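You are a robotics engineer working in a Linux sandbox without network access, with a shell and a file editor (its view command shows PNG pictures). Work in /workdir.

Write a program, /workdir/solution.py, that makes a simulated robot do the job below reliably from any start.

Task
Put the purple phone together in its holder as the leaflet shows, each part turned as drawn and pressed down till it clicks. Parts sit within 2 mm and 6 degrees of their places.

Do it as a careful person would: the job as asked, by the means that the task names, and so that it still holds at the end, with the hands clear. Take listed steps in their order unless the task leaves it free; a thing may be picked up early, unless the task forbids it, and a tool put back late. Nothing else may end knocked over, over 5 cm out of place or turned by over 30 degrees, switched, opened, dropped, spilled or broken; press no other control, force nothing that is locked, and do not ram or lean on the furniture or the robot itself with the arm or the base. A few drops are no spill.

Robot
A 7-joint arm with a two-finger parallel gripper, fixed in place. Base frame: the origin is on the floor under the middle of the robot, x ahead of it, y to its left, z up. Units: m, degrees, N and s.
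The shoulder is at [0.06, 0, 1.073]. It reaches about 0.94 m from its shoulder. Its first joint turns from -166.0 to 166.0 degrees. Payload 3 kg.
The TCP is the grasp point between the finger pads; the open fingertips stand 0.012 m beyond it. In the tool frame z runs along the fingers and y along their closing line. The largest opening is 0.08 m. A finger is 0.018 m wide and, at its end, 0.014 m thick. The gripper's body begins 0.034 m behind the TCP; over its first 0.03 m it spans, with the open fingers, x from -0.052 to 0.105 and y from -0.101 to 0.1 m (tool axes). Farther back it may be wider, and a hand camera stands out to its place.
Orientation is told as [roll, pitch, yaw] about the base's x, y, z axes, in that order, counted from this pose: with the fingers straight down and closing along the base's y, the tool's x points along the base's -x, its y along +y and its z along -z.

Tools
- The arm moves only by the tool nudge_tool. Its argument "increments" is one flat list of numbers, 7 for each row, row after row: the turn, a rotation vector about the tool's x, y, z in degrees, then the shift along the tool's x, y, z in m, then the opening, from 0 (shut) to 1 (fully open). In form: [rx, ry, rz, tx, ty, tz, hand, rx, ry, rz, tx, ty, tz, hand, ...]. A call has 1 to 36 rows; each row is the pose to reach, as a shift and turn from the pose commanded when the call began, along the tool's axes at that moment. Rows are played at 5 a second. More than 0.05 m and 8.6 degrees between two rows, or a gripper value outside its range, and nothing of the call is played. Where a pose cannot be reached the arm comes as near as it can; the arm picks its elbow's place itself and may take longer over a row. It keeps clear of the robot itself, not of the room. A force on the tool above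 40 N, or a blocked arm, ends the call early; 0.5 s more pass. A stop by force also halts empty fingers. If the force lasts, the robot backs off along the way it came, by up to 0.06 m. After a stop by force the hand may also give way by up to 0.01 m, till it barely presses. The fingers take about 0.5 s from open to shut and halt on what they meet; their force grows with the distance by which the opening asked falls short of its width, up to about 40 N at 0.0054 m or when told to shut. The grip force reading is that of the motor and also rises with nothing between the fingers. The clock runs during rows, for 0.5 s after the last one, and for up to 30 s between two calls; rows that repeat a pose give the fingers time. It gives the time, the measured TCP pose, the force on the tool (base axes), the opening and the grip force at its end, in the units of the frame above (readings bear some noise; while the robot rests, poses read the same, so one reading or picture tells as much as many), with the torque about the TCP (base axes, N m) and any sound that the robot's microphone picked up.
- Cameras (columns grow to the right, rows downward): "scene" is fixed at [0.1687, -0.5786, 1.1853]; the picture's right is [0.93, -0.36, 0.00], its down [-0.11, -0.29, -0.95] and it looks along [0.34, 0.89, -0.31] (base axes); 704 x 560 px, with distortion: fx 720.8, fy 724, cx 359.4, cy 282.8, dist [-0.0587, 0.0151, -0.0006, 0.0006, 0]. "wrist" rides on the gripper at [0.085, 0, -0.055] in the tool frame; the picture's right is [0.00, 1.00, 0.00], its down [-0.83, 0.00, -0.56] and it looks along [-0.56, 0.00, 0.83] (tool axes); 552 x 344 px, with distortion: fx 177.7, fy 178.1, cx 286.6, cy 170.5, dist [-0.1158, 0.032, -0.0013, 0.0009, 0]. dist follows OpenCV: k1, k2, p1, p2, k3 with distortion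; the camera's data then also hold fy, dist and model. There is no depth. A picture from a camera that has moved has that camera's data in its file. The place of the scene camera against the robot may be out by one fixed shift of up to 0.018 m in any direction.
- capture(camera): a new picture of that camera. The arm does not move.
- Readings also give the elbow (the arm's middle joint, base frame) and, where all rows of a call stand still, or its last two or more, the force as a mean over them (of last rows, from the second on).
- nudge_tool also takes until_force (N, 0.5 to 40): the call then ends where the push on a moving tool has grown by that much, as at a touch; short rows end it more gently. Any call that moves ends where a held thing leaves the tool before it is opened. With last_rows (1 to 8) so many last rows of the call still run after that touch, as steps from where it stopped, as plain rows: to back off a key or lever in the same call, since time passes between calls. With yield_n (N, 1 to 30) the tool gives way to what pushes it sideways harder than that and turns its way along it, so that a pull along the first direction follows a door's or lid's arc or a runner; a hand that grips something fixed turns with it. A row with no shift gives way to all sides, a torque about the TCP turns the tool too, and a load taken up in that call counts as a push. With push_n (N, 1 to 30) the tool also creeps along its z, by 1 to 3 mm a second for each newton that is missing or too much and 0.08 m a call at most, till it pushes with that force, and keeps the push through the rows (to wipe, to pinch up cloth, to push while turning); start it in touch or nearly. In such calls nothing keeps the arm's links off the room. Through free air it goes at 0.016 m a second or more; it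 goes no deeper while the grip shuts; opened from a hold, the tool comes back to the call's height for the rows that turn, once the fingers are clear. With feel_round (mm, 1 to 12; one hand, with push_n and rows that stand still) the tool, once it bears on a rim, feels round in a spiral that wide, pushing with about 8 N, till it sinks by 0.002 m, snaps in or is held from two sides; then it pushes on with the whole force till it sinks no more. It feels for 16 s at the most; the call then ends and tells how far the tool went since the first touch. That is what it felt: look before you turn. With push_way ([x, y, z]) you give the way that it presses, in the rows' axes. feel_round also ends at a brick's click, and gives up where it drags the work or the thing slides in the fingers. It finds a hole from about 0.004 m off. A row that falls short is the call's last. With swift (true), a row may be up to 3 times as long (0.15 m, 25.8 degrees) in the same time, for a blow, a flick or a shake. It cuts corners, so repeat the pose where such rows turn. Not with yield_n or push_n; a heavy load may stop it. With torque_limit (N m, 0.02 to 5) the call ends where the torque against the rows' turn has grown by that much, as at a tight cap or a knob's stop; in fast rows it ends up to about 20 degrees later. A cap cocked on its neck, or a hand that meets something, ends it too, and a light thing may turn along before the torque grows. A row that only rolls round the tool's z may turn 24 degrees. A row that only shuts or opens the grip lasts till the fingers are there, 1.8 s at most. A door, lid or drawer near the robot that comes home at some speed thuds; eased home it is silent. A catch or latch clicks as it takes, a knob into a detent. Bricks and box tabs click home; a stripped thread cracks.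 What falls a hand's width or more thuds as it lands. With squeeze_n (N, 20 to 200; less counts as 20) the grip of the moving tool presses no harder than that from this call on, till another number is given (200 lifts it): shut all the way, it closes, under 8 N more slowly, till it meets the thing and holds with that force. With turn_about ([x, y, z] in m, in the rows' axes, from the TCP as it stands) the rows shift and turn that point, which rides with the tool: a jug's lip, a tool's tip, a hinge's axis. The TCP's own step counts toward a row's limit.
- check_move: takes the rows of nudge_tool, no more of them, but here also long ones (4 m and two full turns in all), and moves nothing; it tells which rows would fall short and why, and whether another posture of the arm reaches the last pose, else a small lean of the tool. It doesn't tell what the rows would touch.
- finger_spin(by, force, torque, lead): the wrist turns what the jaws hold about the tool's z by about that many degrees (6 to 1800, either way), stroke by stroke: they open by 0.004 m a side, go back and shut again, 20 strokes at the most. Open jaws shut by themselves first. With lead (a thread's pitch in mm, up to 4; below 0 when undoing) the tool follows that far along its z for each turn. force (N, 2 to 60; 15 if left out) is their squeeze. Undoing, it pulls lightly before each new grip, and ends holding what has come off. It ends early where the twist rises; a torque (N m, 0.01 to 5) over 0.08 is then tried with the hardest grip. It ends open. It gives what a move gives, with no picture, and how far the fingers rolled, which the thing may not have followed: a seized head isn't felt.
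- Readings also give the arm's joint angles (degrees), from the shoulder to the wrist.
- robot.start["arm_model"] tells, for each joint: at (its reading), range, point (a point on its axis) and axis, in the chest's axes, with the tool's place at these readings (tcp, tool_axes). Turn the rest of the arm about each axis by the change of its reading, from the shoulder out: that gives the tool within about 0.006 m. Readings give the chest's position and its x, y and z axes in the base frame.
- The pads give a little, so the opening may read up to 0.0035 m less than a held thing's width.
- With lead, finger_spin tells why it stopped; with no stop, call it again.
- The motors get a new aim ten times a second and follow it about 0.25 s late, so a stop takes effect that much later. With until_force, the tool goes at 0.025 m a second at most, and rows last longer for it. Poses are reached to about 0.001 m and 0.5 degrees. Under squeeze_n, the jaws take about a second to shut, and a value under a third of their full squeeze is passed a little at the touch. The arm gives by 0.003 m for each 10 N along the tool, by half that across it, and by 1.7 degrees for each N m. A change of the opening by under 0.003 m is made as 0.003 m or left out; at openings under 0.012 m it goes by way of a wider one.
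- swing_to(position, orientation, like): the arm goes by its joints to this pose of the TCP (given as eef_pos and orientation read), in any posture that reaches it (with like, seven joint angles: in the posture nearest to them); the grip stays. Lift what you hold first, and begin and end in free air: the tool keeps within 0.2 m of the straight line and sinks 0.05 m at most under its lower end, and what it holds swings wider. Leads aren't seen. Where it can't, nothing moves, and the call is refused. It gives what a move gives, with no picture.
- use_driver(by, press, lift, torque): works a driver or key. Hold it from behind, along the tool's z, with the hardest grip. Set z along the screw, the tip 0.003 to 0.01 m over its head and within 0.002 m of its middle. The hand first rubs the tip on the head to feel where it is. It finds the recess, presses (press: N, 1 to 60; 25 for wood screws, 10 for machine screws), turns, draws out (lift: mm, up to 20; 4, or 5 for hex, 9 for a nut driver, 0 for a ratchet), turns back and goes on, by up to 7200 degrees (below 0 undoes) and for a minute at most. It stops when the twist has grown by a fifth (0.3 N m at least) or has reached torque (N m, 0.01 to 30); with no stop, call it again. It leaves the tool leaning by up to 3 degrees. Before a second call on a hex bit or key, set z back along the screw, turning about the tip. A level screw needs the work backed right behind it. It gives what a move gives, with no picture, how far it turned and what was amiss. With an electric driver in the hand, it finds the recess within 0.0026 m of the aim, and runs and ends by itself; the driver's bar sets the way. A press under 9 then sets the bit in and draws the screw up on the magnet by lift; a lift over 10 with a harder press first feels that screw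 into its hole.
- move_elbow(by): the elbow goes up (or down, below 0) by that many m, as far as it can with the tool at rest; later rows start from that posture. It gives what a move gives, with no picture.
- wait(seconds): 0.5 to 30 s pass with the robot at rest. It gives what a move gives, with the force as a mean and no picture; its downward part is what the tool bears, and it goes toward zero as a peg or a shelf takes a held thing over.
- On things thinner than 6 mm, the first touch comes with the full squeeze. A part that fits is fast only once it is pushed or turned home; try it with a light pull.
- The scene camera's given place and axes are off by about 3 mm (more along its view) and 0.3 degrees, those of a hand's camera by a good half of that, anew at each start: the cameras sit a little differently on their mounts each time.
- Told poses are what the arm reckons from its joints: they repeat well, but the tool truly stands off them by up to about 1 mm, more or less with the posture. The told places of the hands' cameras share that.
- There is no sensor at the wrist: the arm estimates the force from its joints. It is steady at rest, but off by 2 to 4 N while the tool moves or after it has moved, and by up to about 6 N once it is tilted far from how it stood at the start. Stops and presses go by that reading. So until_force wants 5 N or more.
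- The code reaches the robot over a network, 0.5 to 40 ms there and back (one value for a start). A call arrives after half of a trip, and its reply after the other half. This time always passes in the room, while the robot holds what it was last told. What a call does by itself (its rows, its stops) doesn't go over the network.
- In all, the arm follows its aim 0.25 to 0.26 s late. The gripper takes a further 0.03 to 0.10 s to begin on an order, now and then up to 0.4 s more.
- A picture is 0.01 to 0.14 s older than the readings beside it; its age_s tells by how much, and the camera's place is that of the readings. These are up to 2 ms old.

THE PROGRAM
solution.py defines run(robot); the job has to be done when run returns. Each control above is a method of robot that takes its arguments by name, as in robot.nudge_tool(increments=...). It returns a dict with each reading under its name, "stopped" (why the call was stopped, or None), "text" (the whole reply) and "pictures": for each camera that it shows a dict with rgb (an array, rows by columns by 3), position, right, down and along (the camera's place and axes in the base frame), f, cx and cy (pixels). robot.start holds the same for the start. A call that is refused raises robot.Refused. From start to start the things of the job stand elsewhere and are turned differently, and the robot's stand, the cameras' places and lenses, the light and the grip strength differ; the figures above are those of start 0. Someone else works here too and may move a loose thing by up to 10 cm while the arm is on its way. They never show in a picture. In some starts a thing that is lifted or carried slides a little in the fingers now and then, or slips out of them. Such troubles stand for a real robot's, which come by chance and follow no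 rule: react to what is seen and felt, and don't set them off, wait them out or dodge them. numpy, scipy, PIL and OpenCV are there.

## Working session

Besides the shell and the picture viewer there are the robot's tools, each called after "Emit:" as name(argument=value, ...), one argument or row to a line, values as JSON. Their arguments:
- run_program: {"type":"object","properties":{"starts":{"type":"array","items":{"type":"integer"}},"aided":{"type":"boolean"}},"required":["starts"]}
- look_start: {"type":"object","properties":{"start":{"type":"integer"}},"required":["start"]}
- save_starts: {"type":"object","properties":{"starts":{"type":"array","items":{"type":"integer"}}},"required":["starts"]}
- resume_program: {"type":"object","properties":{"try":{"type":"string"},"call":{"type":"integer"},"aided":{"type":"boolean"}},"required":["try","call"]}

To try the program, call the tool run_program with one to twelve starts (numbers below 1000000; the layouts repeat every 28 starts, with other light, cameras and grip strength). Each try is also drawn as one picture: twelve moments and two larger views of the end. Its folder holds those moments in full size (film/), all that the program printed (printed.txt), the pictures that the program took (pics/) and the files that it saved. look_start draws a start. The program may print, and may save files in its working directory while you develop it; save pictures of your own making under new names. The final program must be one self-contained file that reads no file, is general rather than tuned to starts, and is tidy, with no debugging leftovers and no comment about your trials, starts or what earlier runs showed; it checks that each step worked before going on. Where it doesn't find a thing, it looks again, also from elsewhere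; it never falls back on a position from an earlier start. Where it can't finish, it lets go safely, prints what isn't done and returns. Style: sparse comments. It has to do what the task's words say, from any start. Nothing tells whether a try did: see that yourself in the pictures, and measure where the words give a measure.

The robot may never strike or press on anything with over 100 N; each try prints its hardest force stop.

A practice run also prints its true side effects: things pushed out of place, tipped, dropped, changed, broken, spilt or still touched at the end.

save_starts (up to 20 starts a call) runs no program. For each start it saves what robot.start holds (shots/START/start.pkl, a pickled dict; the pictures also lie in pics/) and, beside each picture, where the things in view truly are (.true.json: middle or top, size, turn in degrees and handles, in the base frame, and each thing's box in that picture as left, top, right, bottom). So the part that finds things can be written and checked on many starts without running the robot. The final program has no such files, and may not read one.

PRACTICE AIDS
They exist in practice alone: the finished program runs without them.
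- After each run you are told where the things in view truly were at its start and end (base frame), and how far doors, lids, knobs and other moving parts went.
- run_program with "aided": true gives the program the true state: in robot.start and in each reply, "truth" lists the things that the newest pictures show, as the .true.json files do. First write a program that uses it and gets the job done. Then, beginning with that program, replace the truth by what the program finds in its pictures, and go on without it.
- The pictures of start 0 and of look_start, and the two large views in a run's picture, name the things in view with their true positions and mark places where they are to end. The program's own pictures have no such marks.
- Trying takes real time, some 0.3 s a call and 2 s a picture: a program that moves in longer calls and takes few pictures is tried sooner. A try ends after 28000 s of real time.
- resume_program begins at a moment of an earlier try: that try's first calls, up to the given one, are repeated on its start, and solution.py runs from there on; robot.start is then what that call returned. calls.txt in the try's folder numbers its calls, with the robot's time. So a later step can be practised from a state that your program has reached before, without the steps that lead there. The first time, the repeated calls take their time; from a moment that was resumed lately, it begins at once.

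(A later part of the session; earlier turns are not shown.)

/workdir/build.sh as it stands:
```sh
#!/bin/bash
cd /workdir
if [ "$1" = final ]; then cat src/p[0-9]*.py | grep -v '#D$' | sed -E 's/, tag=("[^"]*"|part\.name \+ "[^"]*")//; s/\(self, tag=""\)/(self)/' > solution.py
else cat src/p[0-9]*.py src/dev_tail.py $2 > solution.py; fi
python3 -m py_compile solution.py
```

```bash
cd /workdir && cat src/p6*
```

```text
# ---------------------------------------------------------------- the job

CRUISE, CARRY = 20.0, 14.0  # heights of the fingertips in the phone's frame
CALIBRATION_VIEWS = [(-60, -25, 45), (-40, -32, 90), (40, -32, 90), (60, -25, 135), (85, 0, 180), (-10, 0, 180),
                     (60, 30, 225)]
PHONE_VIEWS = [(75, 0, 180), (0, 0, 180), (0, -40, 90)]
SEARCH_GRID = [(x, y) for x in range(-340, 400, 140) for y in (-110, 30)]
FIRMEST_PRESS = 31.0
ATTEMPTS = 12


@dataclass
class Grip:
    tool: np.ndarray
    width: float
    depth: float = 0.0      # how far the fingertips feel their way down beside a stray part
    grounded: bool = False  # they will meet the ground there
    usual: bool = True      # the part can go into the phone in this grip


class Job:
    def __init__(self, robot):
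        self.robot, self.arm = robot, Arm(robot)
        self.mount = np.eye(4)
        self.phone = frame(450, 200, BENCH_GUESS)
        self.mats, self.homes = {}, {}
        self.levels = {name: [] for name in MATS}
        self.left = list(STEPS)

    # ---- getting about

    def raised(self, tool, height=CRUISE):
        return frame(z=max(0.0, self.phone[2, 3] + height - lowest_tip(tool))) @ tool

    def rise(self, height=CRUISE):
        above = self.raised(self.arm.aim, height)
        if above[2, 3] > self.arm.aim[2, 3] + 2:
            self.arm.move(above, pace=10, rest=0)

    def travel(self, tool, gap):
        """Takes the empty hand to a pose, or to above it if it lies below the cruising height."""
        self.rise()
        self.arm.gap = min(gap, 80)
        self.arm.move(self.raised(tool))

    def look_from(self, tool, gap=80):
        self.travel(within_reach(self.raised(tool)), gap)
        reply = self.robot.capture(camera="wrist")
        keep(self, reply["pictures"]["wrist"])  #D
        view = View(reply["pictures"]["wrist"], self.mount)
        view.hide_hand(self.arm.pose, self.arm.width)
        return view

    def overhead(self, spot, size):
        """A pose from which the camera looks down on all that lies within `size` of a spot."""
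        tool = self.raised(spot @ camera_over(-15 - 0.4 * size, 0, 0.6 * size, 0))
        if stretch(tool) > REACH or abs(winding(tool)) > 130:
            pitch = 20 if stretch(tool) > REACH - 60 else 0
            tool = frame(*spot[:3, 3], azimuth(spot) + 160) @ hand_at(57, 0, 0.7 * size, 0, pitch)
        return tool

    # ---- the work place

    def survey(self):
        return self.look_from(self.phone @ camera_over(0, -170, 260, 90))

    def holder_guesses(self):
        scene = View(self.robot.start["pictures"]["scene"])
        yield search([scene], KIT, self.phone, 600, np.arange(-135, 45, 7.5), "table", 8)[0]
        for bearing in (30, 65, -5, 100, -40):
            spot = frame(yaw=bearing) @ frame(650, 0, BENCH_GUESS, -90)
            view = self.look_from(spot @ camera_over(0, -200, 280, 90))
            yield search([view], HOLDER, spot, 280, np.arange(-90, 91, 6), "table", 4)[0]

    def find_holder(self):
        for self.phone in self.holder_guesses():
            view = self.survey()
            pose, score = search([view], HOLDER, self.phone, 100, np.arange(-21, 22, 3), "table", 2.5)
            log("survey", xyz(pose), score)  #D
            if score > 0.6:
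                self.phone = refine([view], HOLDER, pose, [5, 5, 0, 0, 0, 3])[0]
                return
        raise Trouble("the holder was not found")

    def touch_pad(self):
        spot = self.phone @ hand_at(0, 0, 0, 90)
        self.travel(spot, 0)
        self.arm.move(self.raised(spot, 6), pace=5)
        if not self.arm.feel_down(self.phone[2, 3] - 15, step=1.5):
            raise Trouble("the holder's pad was not felt")
        self.phone = at_height(self.phone, lowest_tip(self.arm.pose))

    def calibrate(self):
        """Finds the holder and the camera's true place on the hand from views all round the holder."""
        for height in (38, 50):
            views = [self.look_from(self.phone @ camera_over(x, y, height, heading))
                     for x, y, heading in CALIBRATION_VIEWS]
            values, score = fit(views, HOLDER, lambda view, p: inv(view.pose @ twist(p[6:])) @ self.phone @ twist(p[:6]),
                                [5, 5, 0, 0, 0, 2, 3, 3, 3, 0.3, 0.3, 0.3], scales=(5.0, 2.5, 0.7))
            self.phone, self.mount = self.phone @ twist(values[:6]), self.mount @ twist(values[6:])
            log("calibrated", xyz(self.phone), values, score)  #D
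            if score > 0.3:
                return
        raise Trouble("the holder could not be measured")

    def find_mat(self, name):
        known = [self.mats[name]] if name in self.mats else []
        around = self.mats.get(name, self.phone @ frame(240 if name == "small" else -230, -30, POST_TOP))
        for stand in (self.phone, around):
            view = self.look_from(stand @ camera_over(0, -170, 260, 90))
            found = [search([view], laid_mat(name, parts), around, 160, np.arange(-44, 45, 2), "table", 3)
                     for parts in (self.left, self.left[1:])]
            fits = [refine([view], [MATS[name]], guess, [5, 5, 0, 0, 0, 3])
                    for guess in known + [pose for pose, likely in found if likely > 0.5]]
            pose, score = max(fits, key=lambda result: result[1], default=(None, 0))
            log(name, [s for _, s in found], pose is not None and xyz(inv(self.phone) @ pose), score)  #D
            if score > 0.35:
                self.mats[name] = pose
                return
        if not known:
            raise Trouble(f"the mat with the {name} parts was not found")

    def post(self, part):
        x, y, turn = part.rest
        return self.mats[part.mat] @ self.homes.get(part.name, frame(x, y, 0, turn))

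    def seat(self, part):
        return self.phone @ frame(*part.seat)

    def relief(self):
        """All that stands on the table, other than the part whose turn it is."""
        things = [(pose, [MATS[name]]) for name, pose in self.mats.items()] + [(self.phone, HOLDER)]
        things += [(self.post(part), post_under(part)) for part in STEPS]
        things += [(self.post(part), part.shape) for part in self.left[1:]]
        things += [(self.seat(part), part.shape) for part in STEPS if part not in self.left]
        things += [(self.phone, BAY_GUIDES)] * (STEPS[0] not in self.left)
        return Relief(things, self.phone[2, 3] + TABLE)

    # ---- finding a part

    def find_on_post(self, part):
        post, gap = self.post(part), round(part.width) + 5
        view = self.look_from(self.overhead(post @ frame(yaw=part.grip[3]), part.size), gap)
        pose, score = search([view], part.shape, post, 12, np.arange(-9, 10, 3), "mat", max(0.5, part.size / 60))
        log("  search", xyz(inv(post) @ pose), score)  #D
        if score < 0.38 or apart(pose, post) > 7:
            return None
        views = [view, self.look_from(self.usual_grip(part, pose), gap)]
        pose, score = refine(views, part.shape, pose, [2, 2, 1, 0, 0, 4])
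        log("  refine", xyz(inv(post) @ pose), score, truth(self, part, pose))  #D
        if score < 0.13 or apart(pose, post) > 7 or abs(pose[2, 3] - post[2, 3]) > 2.5:
            return None
        self.levels[part.mat].append(pose[2, 3])
        pose = at_height(pose, np.median(self.levels[part.mat] + [post[2, 3]] * 2))
        self.homes.setdefault(part.name, inv(self.mats[part.mat]) @ pose)
        return pose

    def overviews(self, spots):
        return [self.look_from(self.overhead(spot @ frame(0, -25, 0, 90), 150)) for spot in spots]

    def sighting(self, part, view, spot, within, step):
        """The likeliest pose of the part round a spot, its score and the ground on which it shows."""
        if part.size > 30:  # it keeps its heading, but may lean on things
            turns = np.arange(-42, 43, 6)
            grounds = ("mat", "table", "slate") if part.name == "back shell" else (None,)
            trials = [(ground, height, lean) for ground in grounds for height in (-10, -3, 4)
                      for lean in ((0, 0), (14, 0), (-14, 0), (0, 11), (0, -11))]
        else:
            turns = np.arange(-180, 180, np.clip(120 * step / part.size, 6, 15))
            trials = [(ground, height, (0, 0)) for ground, height in GROUNDS.items()]
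        alike = [self.post(other) if other in self.left else self.seat(other) for other in STEPS
                 if other.name != part.name and max(other.size, part.size) < 20]
        around = frame(*spot[:2, 3], self.phone[2, 3], yaw_of(self.phone))
        return max(((*search([view], part.shape, around @ twist([0, 0, height, *lean, 0]), within, turns, ground, step,
                             alike), ground) for ground, height, lean in trials), key=lambda found: found[1])

    def locate(self, part, views, guess, ground, step):
        """Settles the height and tilt of a sighted part from several views; gives its pose and how sure that is."""
        pose, likely = max((search(views, part.shape, at_height(guess, self.phone[2, 3] + height), 8 + part.size / 8,
                                   (-5, 0, 5), ground, step) for height in np.arange(TABLE, 12, 2)),
                           key=lambda found: found[1])
        pose, score = refine(views, part.shape, pose, [3, 3, 3, 8, 8, 5], scales=(4.0, 2.0, 0.7))
        if tilt_of(pose) < 6:
            pose, score = refine(views, part.shape, levelled(pose), [2, 2, 2, 0, 0, 3])
        likely = search(views, part.shape, pose, 1, (0,), ground, step)[1]
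        face = search(views, part.shape, pose, 1, (0,), None, step)[1]
        buried = self.relief().clearance(apply(pose, [(*part.body[:2], 0)])) < -3.5
        log("    locate", part.tumbled and part.body[2:7], xyz(inv(self.phone) @ pose), tilt_of(pose), ground, "L", likely, "F", face, "S", score, buried, truth(self, part, pose))  #D
        return pose, (0.6 * likely + 0.4 * score + 0.2 * (0.25 if part.tumbled else face)) * (not buried)

    def inspect(self, part, guess):
        """A close look from three sides at what may be the part; gives how it lies, its pose and how sure that is."""
        spot, step = frame(*guess[:3, 3], yaw_of(self.phone)), max(0.5, part.size / 45)
        views = [self.look_from(self.overhead(spot @ frame(yaw=180), 1.5 * part.size + 12))]
        found = [(lying, *self.sighting(lying, views[0], spot, 9 + 0.9 * part.size, step)) for lying in part.attitudes]
        _, pose, best, _ = max(found, key=lambda sighting: sighting[2])
        log("  close", xyz(inv(self.phone) @ pose), [round(f[2], 2) for f in found], truth(self, part, pose))  #D
        if best < 0.3:
            return part, pose, 0.0
        spot = frame(*pose[:3, 3], yaw_of(self.phone))
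        views += [self.look_from(spot @ frame(yaw=heading) @ camera_over(-45 - 0.5 * part.size, 0, 0.9 * part.size, 0))
                  for heading in (135, 45)]
        result = max(((lying, *self.locate(lying, views, pose, ground, step)) for lying, pose, likely, ground in found
                      if likely > best - 0.2), key=lambda located: located[2])
        log("  fitted", bool(result[0].tumbled), xyz(inv(self.phone) @ result[1]), tilt_of(result[1]), result[2], truth(self, part, result[1]))  #D
        return result

    def leads(self, part, spots, before):
        """Places worth a close look: first where the room has changed, then wherever something looks like the part."""
        post = self.post(part)
        changed = [(place, amount * (0.3 if apart(place, post) < 5 + part.size else 1))
                   for old, new in zip(before, self.overviews(spots))
                   for place, amount in changes(old, new, self.phone[2, 3] - 4, part.size)]
        changed.sort(key=lambda change: -change[1])
        log("  changes", [(*xyz(inv(self.phone) @ p)[:2].round().tolist(), int(a)) for p, a in changed[:5]], truth(self, part, self.phone))  #D
        for centre, _ in changed[:8]:
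            yield frame(*np.average([place[:3, 3] for place, _ in changed], axis=0, weights=[
                amount ** 2 * (apart(place, centre) < 6 + 1.5 * part.size) for place, amount in changed]))
        yield post
        grid = [self.phone @ frame(x, y, POST_TOP) for x, y in SEARCH_GRID]
        for spot in sorted(grid, key=lambda spot: apart(spot, post)):
            pose, likely, _ = self.sighting(part, *self.overviews([spot]), spot, 100, max(1.0, part.size / 30))
            log("  sighted", xyz(inv(self.phone) @ pose), likely, truth(self, part, pose))  #D
            if likely > 0.5 and apart(pose, self.phone) > 80:
                yield pose

    def hunt(self, part, spots, before):
        for name in MATS:
            self.find_mat(name)
        found, tried = [], []
        for lead in self.leads(part, spots, before):
            if all(apart(lead, other) > 8 + 0.6 * part.size for other in tried):
                tried.append(lead)
                lying, pose, score = self.inspect(part, lead)
                found.append((lying, pose, score - 0.05 * min(len(found), 2)))
                lying, pose, score = max(found, key=lambda result: result[2])
                if score > max(0.52 - 0.06 * len(found), 0.33):
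                    return lying, pose
        raise Trouble(f"the {part.name} was not found")

    # ---- handling a part

    def usual_grip(self, part, pose):
        """The hand upright if the arm reaches that far, else leaning as little as will do."""
        x, y, z, heading = part.grip
        leeway = 33 if part.width > 60 else 0
        tools = [pose @ hand_at(x - leeway * pitch / 24, y, z, heading, pitch)
                 for pitch in sorted(range(-24, 25, 3), key=abs)]
        return min(tools, key=lambda tool: max(stretch(tool), REACH))

    def grip_choices(self, part, pose):
        """Ways to stand the fingers astride a stray part, level with its top, each with what speaks against it."""
        x, y, *sides, _, _, top, _ = part.body
        if tilt_of(pose) < 1 and not part.tumbled:
            yield frame(z=top - part.grip[2]) @ self.usual_grip(part, pose), part.width, 0.0
        for heading in (0, 90, 180, 270):
            length, width = sides[::-1] if heading % 180 else sides
            most = min(length / 2 + 4.5, 36)
            for shift in np.linspace(-most, most, 15) if width < 70 else ():
                inner = np.clip(shift, 2 - length / 2, length / 2 - 2)
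                spot = levelled(pose @ frame(x, y, top, heading) @ frame(inner)) @ frame(shift - inner)
                cost = 0.6 + (shift / most) ** 2
                roll = np.clip(np.degrees(np.arcsin((pose @ frame(yaw=heading))[2, 1])), -14, 14)
                for share in (0, 0.4, 0.7, 1) if abs(roll) > 4 else (0,):
                    yield spot @ twist([0, 0, 0, share * roll, 0, 0]) @ hand_at(0, 0, 0, 0), width, cost
                if part.tumbled:  # a hand that leans back now can turn the part further
                    yield spot @ hand_at(0, 0, 0, 0, -12) @ frame(-4), width, cost - 2

    def free_grip(self, part, pose, relief, daring=0.0):
        """The grip on a stray part in which the fingers reach furthest down its sides; `daring` varies the choice."""
        best, best_score = None, -np.inf
        for tool, width, cost in self.grip_choices(part, pose):
            soles, wide_soles = (apply(tool, sole_points(width + 5, margin)) for margin in (1.2, 4))
            x, y, _ = apply(inv(pose), soles).T
            if abs(winding(tool)) > 135 or stretch(tool) > REACH + 5 or any(
                    outline_distance(x, y, layer).min() < 0 for layer in part.shape if layer[5] == 0):
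                continue
            sink = width / 2 * abs((inv(tool) @ pose)[1, 2])
            wanted = min(part.body[6] - part.grip[2], 15 - 2 * sink)
            bite, safe_bite = (min(relief.clearance(points) - sink, wanted) for points in (soles, wide_soles))
            score = min(bite, 3) + 0.3 * np.clip(safe_bite, 0, 3) - cost - 0.1 * sink + daring * self.arm.dice.random()
            if score > best_score and bite > (1.7 if part.is_card else 0.7):
                best_score = score
                best = Grip(tool @ frame(z=bite + sink), width, bite + 2 * sink, bite < wanted, cost == 0)
        return best

    def pick(self, part, pose, grip):
        """Grips the part and lifts it; returns its pose in the tool's frame."""
        arm = self.arm
        above = grip.tool @ frame(z=-grip.depth - 1.5) if grip.depth else grip.tool
        self.travel(grip.tool @ frame(z=-20) if grip.depth else above, round(grip.width) + 5)
        gently = 11 <= grip.width < 30 and not grip.grounded
        if gently:
            arm.trim_fingers(grip.width + 5.27)
        if grip.depth:
            arm.move(above, pace=3, until_force=8)
        arm.settle(above, 0.4)
        if grip.depth:
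            gently &= not arm.feel_down(lowest_tip(grip.tool) + (-2 if grip.grounded else 0.4))
            log("  felt", lowest_tip(arm.pose) - lowest_tip(grip.tool), gently)  #D
            if lowest_tip(arm.pose) - lowest_tip(grip.tool) > max(2.5, grip.depth / 2):
                raise Trouble(f"the fingers do not get down beside the {part.name}")
        # A thin part is easily kicked over, so the jaws first stop just short of it.
        if gently:
            arm.stroke(arm.width - 5)
        w1 = arm.width  #D
        arm.set_fingers(0)
        log("  gripped", grip.width, arm.width, w1, truth(self, part, pose))  #D
        if not -2.6 - 0.004 * tilt_of(pose) * grip.width < arm.width - grip.width < 1.5:
            raise Trouble(f"the {part.name} is not held by its sides")
        held = inv(arm.pose) @ levelled(pose)
        held[1, 3] = (inv(grip.tool) @ pose)[1, 3]
        self.rise(CARRY + part.size * np.sin(np.radians(tilt_of(pose))))
        return held

    def route(self, part, held):
        """Stops that keep a small part over clear ground: between the posts, then along the front of the holder."""
        if part.size > 30:
            return []
        mat, (x, y, turn), stops = self.mats[part.mat], part.rest, []
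        round_front = part.seat[0] < 40 and not part.is_card
        if apart(self.arm.aim @ held, self.post(part)) < 10 and (x > -60 or round_front):
            lane = min(y + 26, 21)
            way_out = next((row for row in (21, -30) if row <= lane + 1 and (
                not round_front or (inv(self.phone) @ mat @ frame(-120, row))[1, 3] < -65)), -82)
            column = min(x - 15, -54)
            stops = [mat @ frame(*place, 0, turn) for place in (
                (x - 15, lane), (column, lane), (column, way_out), (-125 if round_front else -100, way_out))]
        if round_front and apart(self.arm.aim @ held, self.seat(part)) > 90:
            stops.append(self.phone @ frame(part.seat[0], -80))
        return [stop @ inv(held) for stop in stops]

    def carry(self, *stops):
        height = max(CARRY, lowest_tip(self.arm.aim) - self.phone[2, 3])
        self.arm.move(*[frame(z=self.phone[2, 3] + height - lowest_tip(stop)) @ stop for stop in stops], pace=24)

    def place(self, part, held):
        tool = self.raised(self.seat(part) @ frame(z=1.4) @ inv(held), part.floor)
        self.carry(*self.route(part, held), tool)
        log("  held", self.arm.width, truth(self, part, self.arm.pose @ held))  #D
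        self.arm.settle(tool, 0.22, part.size)
        log("  release", self.arm.width, xyz(inv(self.seat(part)) @ self.arm.pose @ held))  #D
        self.let_go()
        log("  placed", truth(self, part, self.seat(part)))  #D

    def put_back(self, part, held):
        tools = [self.post(part) @ frame(z=0.5, yaw=turn) @ inv(held) for turn in sorted(range(-90, 91, 10), key=abs)]
        tool = within_reach(min(tools, key=lambda tool: max(abs(winding(tool)), 135)))
        self.carry(tool)
        self.arm.move(tool, pace=4, touching=True, until_force=10)
        self.let_go()
        log("  put back", truth(self, part, self.post(part)))  #D

    def turn_over(self, part):
        """Tips the hand on its side just above a clear spot, so that the part rolls over as it is let go."""
        spot = self.mats["small"] @ frame(0, 20) if part.is_card else self.phone @ frame(55, -105, TABLE)
        upright, tipped, low = (spot @ hand_at(0, 0, z, 160, pitch) for z, pitch in ((70, 0), (90, 85), (56, 85)))
        self.carry(upright)
        self.arm.move(upright, tipped)
        try:
            self.arm.move(low, pace=5, touching=True, until_force=10)
            self.arm.set_fingers(self.arm.width + 12)
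        finally:
            self.arm.move(tipped, upright, pace=15)
        log("  turned over", truth(self, part, self.phone))  #D

    def let_go(self):
        self.arm.set_fingers(max(12.5, self.arm.width + 5))
        self.rise()

    def press(self, part):
        """Presses with the shut fingers, in steps that grow with the force, till the part clicks."""
        arm, clicks = self.arm, self.arm.clicks
        spot = self.phone @ hand_at(*part.press, part.grip[3])
        self.travel(spot, 0)
        arm.set_fingers(0)
        arm.move(frame(z=3.5) @ spot, pace=10, rest=3)
        slack, force, depth = arm.push, 0.0, -1.8
        trace = []  #D
        while arm.clicks == clicks and not arm.stopped and depth < 20:
            depth += 0.8 + 0.1 * max(force, 0)
            arm.play([frame(*-0.2 * max(depth, 0) * outward(spot), -depth) @ spot] * 3, touching=True)
            force, proud = arm.push - slack, lowest_tip(arm.pose) - lowest_tip(spot)
            trace.append("%.1f/%.0f" % (proud, force))  #D
            if force > (FIRMEST_PRESS if proud < 2.4 and part is not STEPS[0] else 10):
                break
        log("  press", arm.clicks > clicks, " ".join(trace))  #D
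        self.rise()
        return proud

    def check_chassis(self, proud):
        """The chassis has no catch: it is home when it lies flat on the pad, and then it tells the phone's place."""
        views = [self.look_from(self.phone @ camera_over(x, y, CRUISE, heading)) for x, y, heading in PHONE_VIEWS]
        pose, score = refine(views, CHASSIS_MARKS, self.phone, [2, 2, 1, 0, 0, 1])
        offset = untwist(inv(self.phone) @ pose)
        log("phone", offset, score, proud)  #D
        if score < 0.3 or proud > 1 or np.abs(offset).max() > 1.8:
            return False
        self.phone = at_height(pose, self.phone[2, 3])
        return True

    def install(self, part):
        log(part.name)  #D
        clicks, problem = self.arm.clicks, "it would not go home"
        spots = [self.phone @ frame(np.sign((inv(self.phone) @ self.post(part))[0, 3]) * 20, -20, POST_TOP),
                 frame(*self.post(part)[:3, 3], yaw_of(self.phone))]
        before, on_post = self.overviews(spots), True
        for attempt in range(ATTEMPTS):
            try:
                lying, pose = part, self.find_on_post(part) if on_post else None
                on_post = False
                if pose is not None:
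                    grip = Grip(self.usual_grip(part, pose), part.width)
                else:
                    lying, pose = self.hunt(part, spots, before)
                    grip = self.free_grip(lying, pose, self.relief(), 0.7 * min(max(attempt - 1, 0), 3))
                    if grip is None:
                        raise Trouble(f"there is no room for the fingers beside the {part.name}")
                    log("  free grip", untwist(inv(pose) @ grip.tool @ TIP @ twist([0, 0, 0, 0, 180, 0])), grip.width, grip.depth, grip.grounded, "U" if grip.usual else "")  #D
                held = self.pick(lying, pose, grip)
                if lying.tumbled:
                    self.turn_over(part)
                elif not grip.usual:
                    self.put_back(part, held)
                    on_post = True
                else:
                    self.place(part, held)
                    if self.arm.clicks == clicks:
                        proud = self.press(part)
                        if part is STEPS[0] and self.check_chassis(proud):
                            return
            except Trouble as trouble:
                log("  TROUBLE", trouble, truth(self, part, self.phone))  #D
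                problem = trouble
                self.let_go()
            if self.arm.clicks > clicks:
                return
        raise Trouble(problem)

    def run(self):
        try:
            self.find_holder()
            self.touch_pad()
            self.calibrate()
            for name in MATS:
                self.find_mat(name)
            for part in STEPS:
                self.install(part)
                self.left.remove(part)
        except (Trouble, self.robot.Refused) as trouble:
            print(f"Stopped: {trouble}. Not fitted: {', '.join(part.name for part in self.left)}.")
            self.let_go()
        self.travel(frame(z=150) @ self.raised(self.arm.aim), 80)


def run(robot):
    Job(robot).run()
```

```bash
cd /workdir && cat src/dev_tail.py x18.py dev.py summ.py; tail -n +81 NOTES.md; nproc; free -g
```

```text
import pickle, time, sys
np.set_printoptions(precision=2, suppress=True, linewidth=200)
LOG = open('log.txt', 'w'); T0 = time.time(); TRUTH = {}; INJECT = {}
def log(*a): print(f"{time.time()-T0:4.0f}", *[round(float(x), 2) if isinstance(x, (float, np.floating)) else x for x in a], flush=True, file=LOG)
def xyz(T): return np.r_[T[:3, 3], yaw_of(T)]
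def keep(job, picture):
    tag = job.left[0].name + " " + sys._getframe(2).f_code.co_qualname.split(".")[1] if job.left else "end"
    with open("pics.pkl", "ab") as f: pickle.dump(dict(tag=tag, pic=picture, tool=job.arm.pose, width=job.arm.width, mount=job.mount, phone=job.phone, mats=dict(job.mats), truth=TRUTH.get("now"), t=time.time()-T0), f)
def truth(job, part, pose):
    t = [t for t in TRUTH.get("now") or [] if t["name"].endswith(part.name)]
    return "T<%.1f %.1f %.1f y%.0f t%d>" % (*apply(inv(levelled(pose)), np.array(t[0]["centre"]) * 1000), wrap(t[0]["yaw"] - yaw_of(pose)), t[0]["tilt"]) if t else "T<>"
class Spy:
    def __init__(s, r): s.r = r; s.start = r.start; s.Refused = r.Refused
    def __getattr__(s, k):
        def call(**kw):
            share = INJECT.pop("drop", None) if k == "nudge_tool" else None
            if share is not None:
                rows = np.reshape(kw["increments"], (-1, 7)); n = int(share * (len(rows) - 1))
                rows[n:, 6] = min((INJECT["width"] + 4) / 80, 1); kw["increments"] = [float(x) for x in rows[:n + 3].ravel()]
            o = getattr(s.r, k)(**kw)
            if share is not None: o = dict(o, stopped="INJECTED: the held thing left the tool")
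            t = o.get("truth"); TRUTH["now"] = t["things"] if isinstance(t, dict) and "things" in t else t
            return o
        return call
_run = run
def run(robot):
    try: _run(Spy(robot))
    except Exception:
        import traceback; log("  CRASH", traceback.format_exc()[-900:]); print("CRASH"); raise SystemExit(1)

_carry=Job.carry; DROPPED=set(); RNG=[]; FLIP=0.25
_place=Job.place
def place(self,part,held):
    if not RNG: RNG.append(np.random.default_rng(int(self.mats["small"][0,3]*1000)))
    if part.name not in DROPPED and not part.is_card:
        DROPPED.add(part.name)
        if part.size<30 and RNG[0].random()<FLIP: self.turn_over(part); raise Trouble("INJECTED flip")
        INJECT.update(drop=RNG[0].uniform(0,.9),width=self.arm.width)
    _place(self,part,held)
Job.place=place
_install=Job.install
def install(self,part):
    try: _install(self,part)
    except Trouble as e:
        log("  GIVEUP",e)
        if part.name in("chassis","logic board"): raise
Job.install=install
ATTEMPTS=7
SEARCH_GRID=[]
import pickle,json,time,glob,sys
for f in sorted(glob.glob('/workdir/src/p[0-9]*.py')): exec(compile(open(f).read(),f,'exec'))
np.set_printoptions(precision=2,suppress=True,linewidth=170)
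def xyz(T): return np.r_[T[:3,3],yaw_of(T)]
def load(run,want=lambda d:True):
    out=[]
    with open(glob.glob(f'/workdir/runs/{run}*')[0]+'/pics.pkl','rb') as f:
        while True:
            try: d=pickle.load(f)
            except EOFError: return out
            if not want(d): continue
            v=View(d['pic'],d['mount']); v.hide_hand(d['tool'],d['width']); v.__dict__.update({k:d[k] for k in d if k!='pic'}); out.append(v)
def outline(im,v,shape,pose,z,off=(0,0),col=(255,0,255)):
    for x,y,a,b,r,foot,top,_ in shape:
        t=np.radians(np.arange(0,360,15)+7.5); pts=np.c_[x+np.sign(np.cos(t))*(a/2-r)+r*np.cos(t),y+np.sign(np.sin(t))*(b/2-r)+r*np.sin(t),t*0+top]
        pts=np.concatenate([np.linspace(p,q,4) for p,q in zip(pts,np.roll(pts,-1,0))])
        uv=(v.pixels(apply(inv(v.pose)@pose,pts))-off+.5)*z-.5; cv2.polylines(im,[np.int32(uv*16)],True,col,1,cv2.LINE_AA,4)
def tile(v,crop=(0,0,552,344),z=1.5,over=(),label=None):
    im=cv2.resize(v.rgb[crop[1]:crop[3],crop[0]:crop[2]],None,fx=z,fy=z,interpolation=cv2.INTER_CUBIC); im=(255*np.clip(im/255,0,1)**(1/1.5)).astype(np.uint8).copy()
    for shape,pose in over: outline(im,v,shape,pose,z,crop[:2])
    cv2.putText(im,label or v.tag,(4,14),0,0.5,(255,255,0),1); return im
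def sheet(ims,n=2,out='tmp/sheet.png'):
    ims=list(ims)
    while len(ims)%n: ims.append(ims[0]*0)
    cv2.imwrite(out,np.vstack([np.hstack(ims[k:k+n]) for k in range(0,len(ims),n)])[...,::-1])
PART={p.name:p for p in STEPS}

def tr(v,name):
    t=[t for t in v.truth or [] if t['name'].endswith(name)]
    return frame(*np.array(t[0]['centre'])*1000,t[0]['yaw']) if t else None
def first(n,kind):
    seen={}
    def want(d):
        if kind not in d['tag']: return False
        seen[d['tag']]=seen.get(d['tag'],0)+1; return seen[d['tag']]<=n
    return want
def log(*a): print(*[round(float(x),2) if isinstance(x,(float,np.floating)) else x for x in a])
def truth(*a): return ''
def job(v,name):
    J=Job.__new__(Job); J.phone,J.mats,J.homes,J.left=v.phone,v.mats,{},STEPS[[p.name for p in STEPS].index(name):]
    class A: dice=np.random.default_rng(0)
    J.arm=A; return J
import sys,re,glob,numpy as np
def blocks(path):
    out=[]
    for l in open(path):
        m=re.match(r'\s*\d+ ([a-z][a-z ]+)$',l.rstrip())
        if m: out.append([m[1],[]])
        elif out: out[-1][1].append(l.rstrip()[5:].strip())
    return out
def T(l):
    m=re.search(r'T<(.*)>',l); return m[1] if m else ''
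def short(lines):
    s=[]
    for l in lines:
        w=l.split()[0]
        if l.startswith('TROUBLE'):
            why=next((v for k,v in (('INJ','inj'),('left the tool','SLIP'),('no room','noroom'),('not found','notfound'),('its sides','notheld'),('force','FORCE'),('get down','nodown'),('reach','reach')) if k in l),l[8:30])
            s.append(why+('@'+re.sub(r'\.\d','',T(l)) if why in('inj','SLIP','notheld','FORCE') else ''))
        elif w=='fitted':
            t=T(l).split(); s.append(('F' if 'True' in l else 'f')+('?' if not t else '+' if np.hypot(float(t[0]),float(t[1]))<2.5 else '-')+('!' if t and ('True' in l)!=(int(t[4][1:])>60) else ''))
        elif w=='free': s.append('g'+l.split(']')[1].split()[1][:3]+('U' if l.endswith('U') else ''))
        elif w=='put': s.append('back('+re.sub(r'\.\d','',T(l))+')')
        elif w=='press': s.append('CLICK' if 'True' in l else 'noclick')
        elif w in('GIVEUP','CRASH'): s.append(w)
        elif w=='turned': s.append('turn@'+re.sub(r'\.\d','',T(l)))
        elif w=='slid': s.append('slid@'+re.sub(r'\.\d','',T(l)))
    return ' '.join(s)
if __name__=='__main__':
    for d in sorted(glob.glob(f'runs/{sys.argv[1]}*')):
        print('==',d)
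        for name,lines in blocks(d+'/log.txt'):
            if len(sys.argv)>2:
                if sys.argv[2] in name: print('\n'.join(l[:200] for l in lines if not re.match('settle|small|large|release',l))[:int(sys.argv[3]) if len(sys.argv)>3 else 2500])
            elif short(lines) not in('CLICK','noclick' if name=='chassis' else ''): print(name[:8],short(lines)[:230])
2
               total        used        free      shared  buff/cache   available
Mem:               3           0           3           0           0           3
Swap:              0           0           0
```

```bash
cd /workdir && ./build.sh final && awk 'length>120{print FILENAME": "FNR": "length}' solution.py; python3 -m pyflakes solution.py 2>&1 | head; grep -n "log(\|truth(\|keep(" solution.py; wc -l solution.py
```

```text
solution.py: 381: 127
solution.py: 408: 121
solution.py: 745: 121
python3.13: No module named pyflakes
1080 solution.py
```

Emit:
run_program(
  starts=[28,30,31,33],
)

```text
start 28: the program ran to its end; ended at 1018 s after 803 calls; force stops 0; side effects: none; picture: runs/041_start28/film.png
truly, at the start (base frame, m): phone chassis middle [0.483, 0.607, 0.755], turned -93.0 degrees; logic board middle [0.577, 0.601, 0.753], turned -93.0 degrees; port board middle [0.617, 0.217, 0.753], turned -85.0 degrees; selfie camera middle [0.622, 0.163, 0.753], turned -85.0 degrees; ear speaker middle [0.626, 0.109, 0.753], turned -85.0 degrees; headphone module middle [0.63, 0.055, 0.753], turned -85.0 degrees; speaker block middle [0.567, 0.212, 0.754], turned -85.0 degrees; coin motor middle [0.572, 0.159, 0.753], turned -85.0 degrees; wide camera middle [0.576, 0.105, 0.753], turned -85.0 degrees; zoom camera middle [0.581, 0.051, 0.753], turned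 -85.0 degrees; square shield middle [0.515, 0.208, 0.752], turned -85.0 degrees; long shield middle [0.52, 0.154, 0.752], turned -85.0 degrees; micro sim middle [0.524, 0.101, 0.751], turned -85.0 degrees; memory card middle [0.529, 0.047, 0.751], turned -85.0 degrees; link board middle [0.464, 0.204, 0.752], turned -85.0 degrees; pouch battery middle [0.681, 0.195, 0.753], turned -85.0 degrees
truly, at the end (base frame, m): phone chassis middle [0.625, 0.36, 0.758], turned -90.0 degrees; back shell middle [0.625, 0.36, 0.761], turned -90.0 degrees; camera bezel middle [0.614, 0.403, 0.764], turned -89.0 degrees; large parts rest middle [0.575, 0.601, 0.748], turned -93.0 degrees; phone leaflet middle [0.893, 0.279, 0.873], turned -98.0 degrees; small parts rest middle [0.578, 0.132, 0.748], turned -85.0 degrees; port cover middle [0.685, 0.75, 0.754], turned 0.0 degrees; power bank top middle [0.6, 0.778, 0.756], turned -90.0 degrees; plus plate middle [0.515, 0.778, 0.752], turned -90.0 degrees

start 30: the program ran to its end; ended at 1186 s after 938 calls; force stops 1, the hardest at 40 N; side effects: none; picture: runs/041_start30/film.png
truly, at the start (base frame, m): phone chassis middle [0.064, 0.657, 0.755], turned -36.0 degrees; logic board middle [0.12, 0.733, 0.753], turned -36.0 degrees; port board middle [0.42, 0.491, 0.753], turned -40.0 degrees; selfie camera middle [0.461, 0.456, 0.753], turned -40.0 degrees; ear speaker middle [0.503, 0.422, 0.753], turned -40.0 degrees; headphone module middle [0.545, 0.387, 0.753], turned -40.0 degrees; speaker block middle [0.388, 0.452, 0.754], turned -40.0 degrees; coin motor middle [0.43, 0.418, 0.753], turned -40.0 degrees; wide camera middle [0.471, 0.383, 0.753], turned -40.0 degrees; zoom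 camera middle [0.513, 0.349, 0.753], turned -40.0 degrees; square shield middle [0.355, 0.412, 0.752], turned -40.0 degrees; long shield middle [0.396, 0.377, 0.752], turned -40.0 degrees; micro sim middle [0.438, 0.343, 0.751], turned -40.0 degrees; memory card middle [0.48, 0.309, 0.751], turned -40.0 degrees; link board middle [0.322, 0.372, 0.752], turned -40.0 degrees; pouch battery middle [0.48, 0.521, 0.753], turned -40.0 degrees
truly, at the end (base frame, m): phone chassis middle [0.293, 0.59, 0.758], turned -45.0 degrees; back shell middle [0.293, 0.59, 0.761], turned -45.0 degrees; camera bezel middle [0.255, 0.613, 0.764], turned -45.0 degrees; large parts rest middle [0.119, 0.731, 0.748], turned -36.0 degrees; phone leaflet middle [0.446, 0.847, 0.873], turned -53.0 degrees; small parts rest middle [0.453, 0.404, 0.748], turned -40.0 degrees; port cover middle [0.06, 0.909, 0.754], turned 45.0 degrees; power bank top middle [-0.02, 0.868, 0.756], turned -45.0 degrees; plus plate middle [-0.08, 0.808, 0.752], turned -45.0 degrees

start 31: the program ran to its end; ended at 1016 s after 822 calls; force stops 0; side effects: none; picture: runs/041_start31/film.png
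truly, at the start (base frame, m): phone chassis middle [0.499, 0.538, 0.755], turned -88.0 degrees; logic board middle [0.593, 0.541, 0.753], turned -88.0 degrees; port board middle [0.621, 0.146, 0.753], turned -96.0 degrees; selfie camera middle [0.615, 0.092, 0.753], turned -96.0 degrees; ear speaker middle [0.609, 0.038, 0.753], turned -96.0 degrees; headphone module middle [0.603, -0.015, 0.753], turned -96.0 degrees; speaker block middle [0.571, 0.151, 0.754], turned -96.0 degrees; coin motor middle [0.565, 0.098, 0.753], turned -96.0 degrees; wide camera middle [0.559, 0.044, 0.753], turned -96.0 degrees; zoom camera middle [0.553, -0.01, 0.753], turned -96.0 degrees; square shield middle [0.52, 0.157, 0.752], turned -96.0 degrees; long shield middle [0.514, 0.104, 0.752], turned -96.0 degrees; micro sim middle [0.508, 0.05, 0.751], turned -96.0 degrees; memory card middle [0.502, -0.004, 0.751], turned -96.0 degrees; link board middle [0.468, 0.163, 0.752], turned -96.0 degrees; pouch battery middle [0.68, 0.112, 0.753], turned -96.0 degrees
truly, at the end (base frame, m): phone chassis middle [0.625, 0.31, 0.758], turned -90.0 degrees; back shell middle [0.625, 0.31, 0.761], turned -90.0 degrees; camera bezel middle [0.614, 0.353, 0.764], turned -90.0 degrees; large parts rest middle [0.591, 0.541, 0.748], turned -88.0 degrees; phone leaflet middle [0.909, 0.243, 0.873], turned -105.0 degrees; small parts rest middle [0.566, 0.07, 0.748], turned -96.0 degrees; port cover middle [0.685, 0.7, 0.754], turned 0.0 degrees; power bank top middle [0.6, 0.728, 0.756], turned -90.0 degrees; plus plate middle [0.515, 0.728, 0.752], turned -90.0 degrees

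start 33: the program ran to its end; ended at 1178 s after 890 calls; force stops 0; side effects: none; picture: runs/041_start33/film.png
truly, at the start (base frame, m): phone chassis middle [0.05, 0.674, 0.755], turned -32.0 degrees; logic board middle [0.099, 0.754, 0.753], turned -32.0 degrees; port board middle [0.353, 0.502, 0.753], turned -45.0 degrees; selfie camera middle [0.39, 0.463, 0.753], turned -45.0 degrees; ear speaker middle [0.428, 0.425, 0.753], turned -45.0 degrees; headphone module middle [0.466, 0.386, 0.753], turned -45.0 degrees; speaker block middle [0.317, 0.467, 0.754], turned -45.0 degrees; coin motor middle [0.355, 0.428, 0.753], turned -45.0 degrees; wide camera middle [0.393, 0.39, 0.753], turned -45.0 degrees; zoom camera middle [0.431, 0.351, 0.753], turned -45.0 degrees; square shield middle [0.28, 0.43, 0.752], turned -45.0 degrees; long shield middle [0.318, 0.392, 0.752], turned -45.0 degrees; micro sim middle [0.356, 0.353, 0.751], turned -45.0 degrees; memory card middle [0.394, 0.315, 0.751], turned -45.0 degrees; link board middle [0.243, 0.394, 0.752], turned -45.0 degrees; pouch battery middle [0.416, 0.526, 0.753], turned -45.0 degrees
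truly, at the end (base frame, m): phone chassis middle [0.258, 0.626, 0.758], turned -45.0 degrees; back shell middle [0.258, 0.626, 0.761], turned -46.0 degrees; camera bezel middle [0.22, 0.649, 0.764], turned -45.0 degrees; large parts rest middle [0.098, 0.752, 0.748], turned -32.0 degrees; phone leaflet middle [0.369, 0.908, 0.873], turned -43.0 degrees; small parts rest middle [0.377, 0.412, 0.748], turned -45.0 degrees; port cover middle [0.025, 0.944, 0.754], turned 45.0 degrees; power bank top middle [-0.055, 0.904, 0.756], turned -45.0 degrees; plus plate middle [-0.115, 0.844, 0.752], turned -45.0 degrees
```

```bash
cd /workdir && cat runs/041*/printed.txt; ls runs/041_start28 runs/041_start28/film
```

```text
runs/041_start28:
calls.txt
film
film.png
pics
printed.txt
solution.py

runs/041_start28/film:
00_0s.png
01_52s.png
02_87s.png
03_124s.png
04_172s.png
05_244s.png
06_337s.png
07_463s.png
08_637s.png
09_744s.png
10_873s.png
11_1018s.png
```

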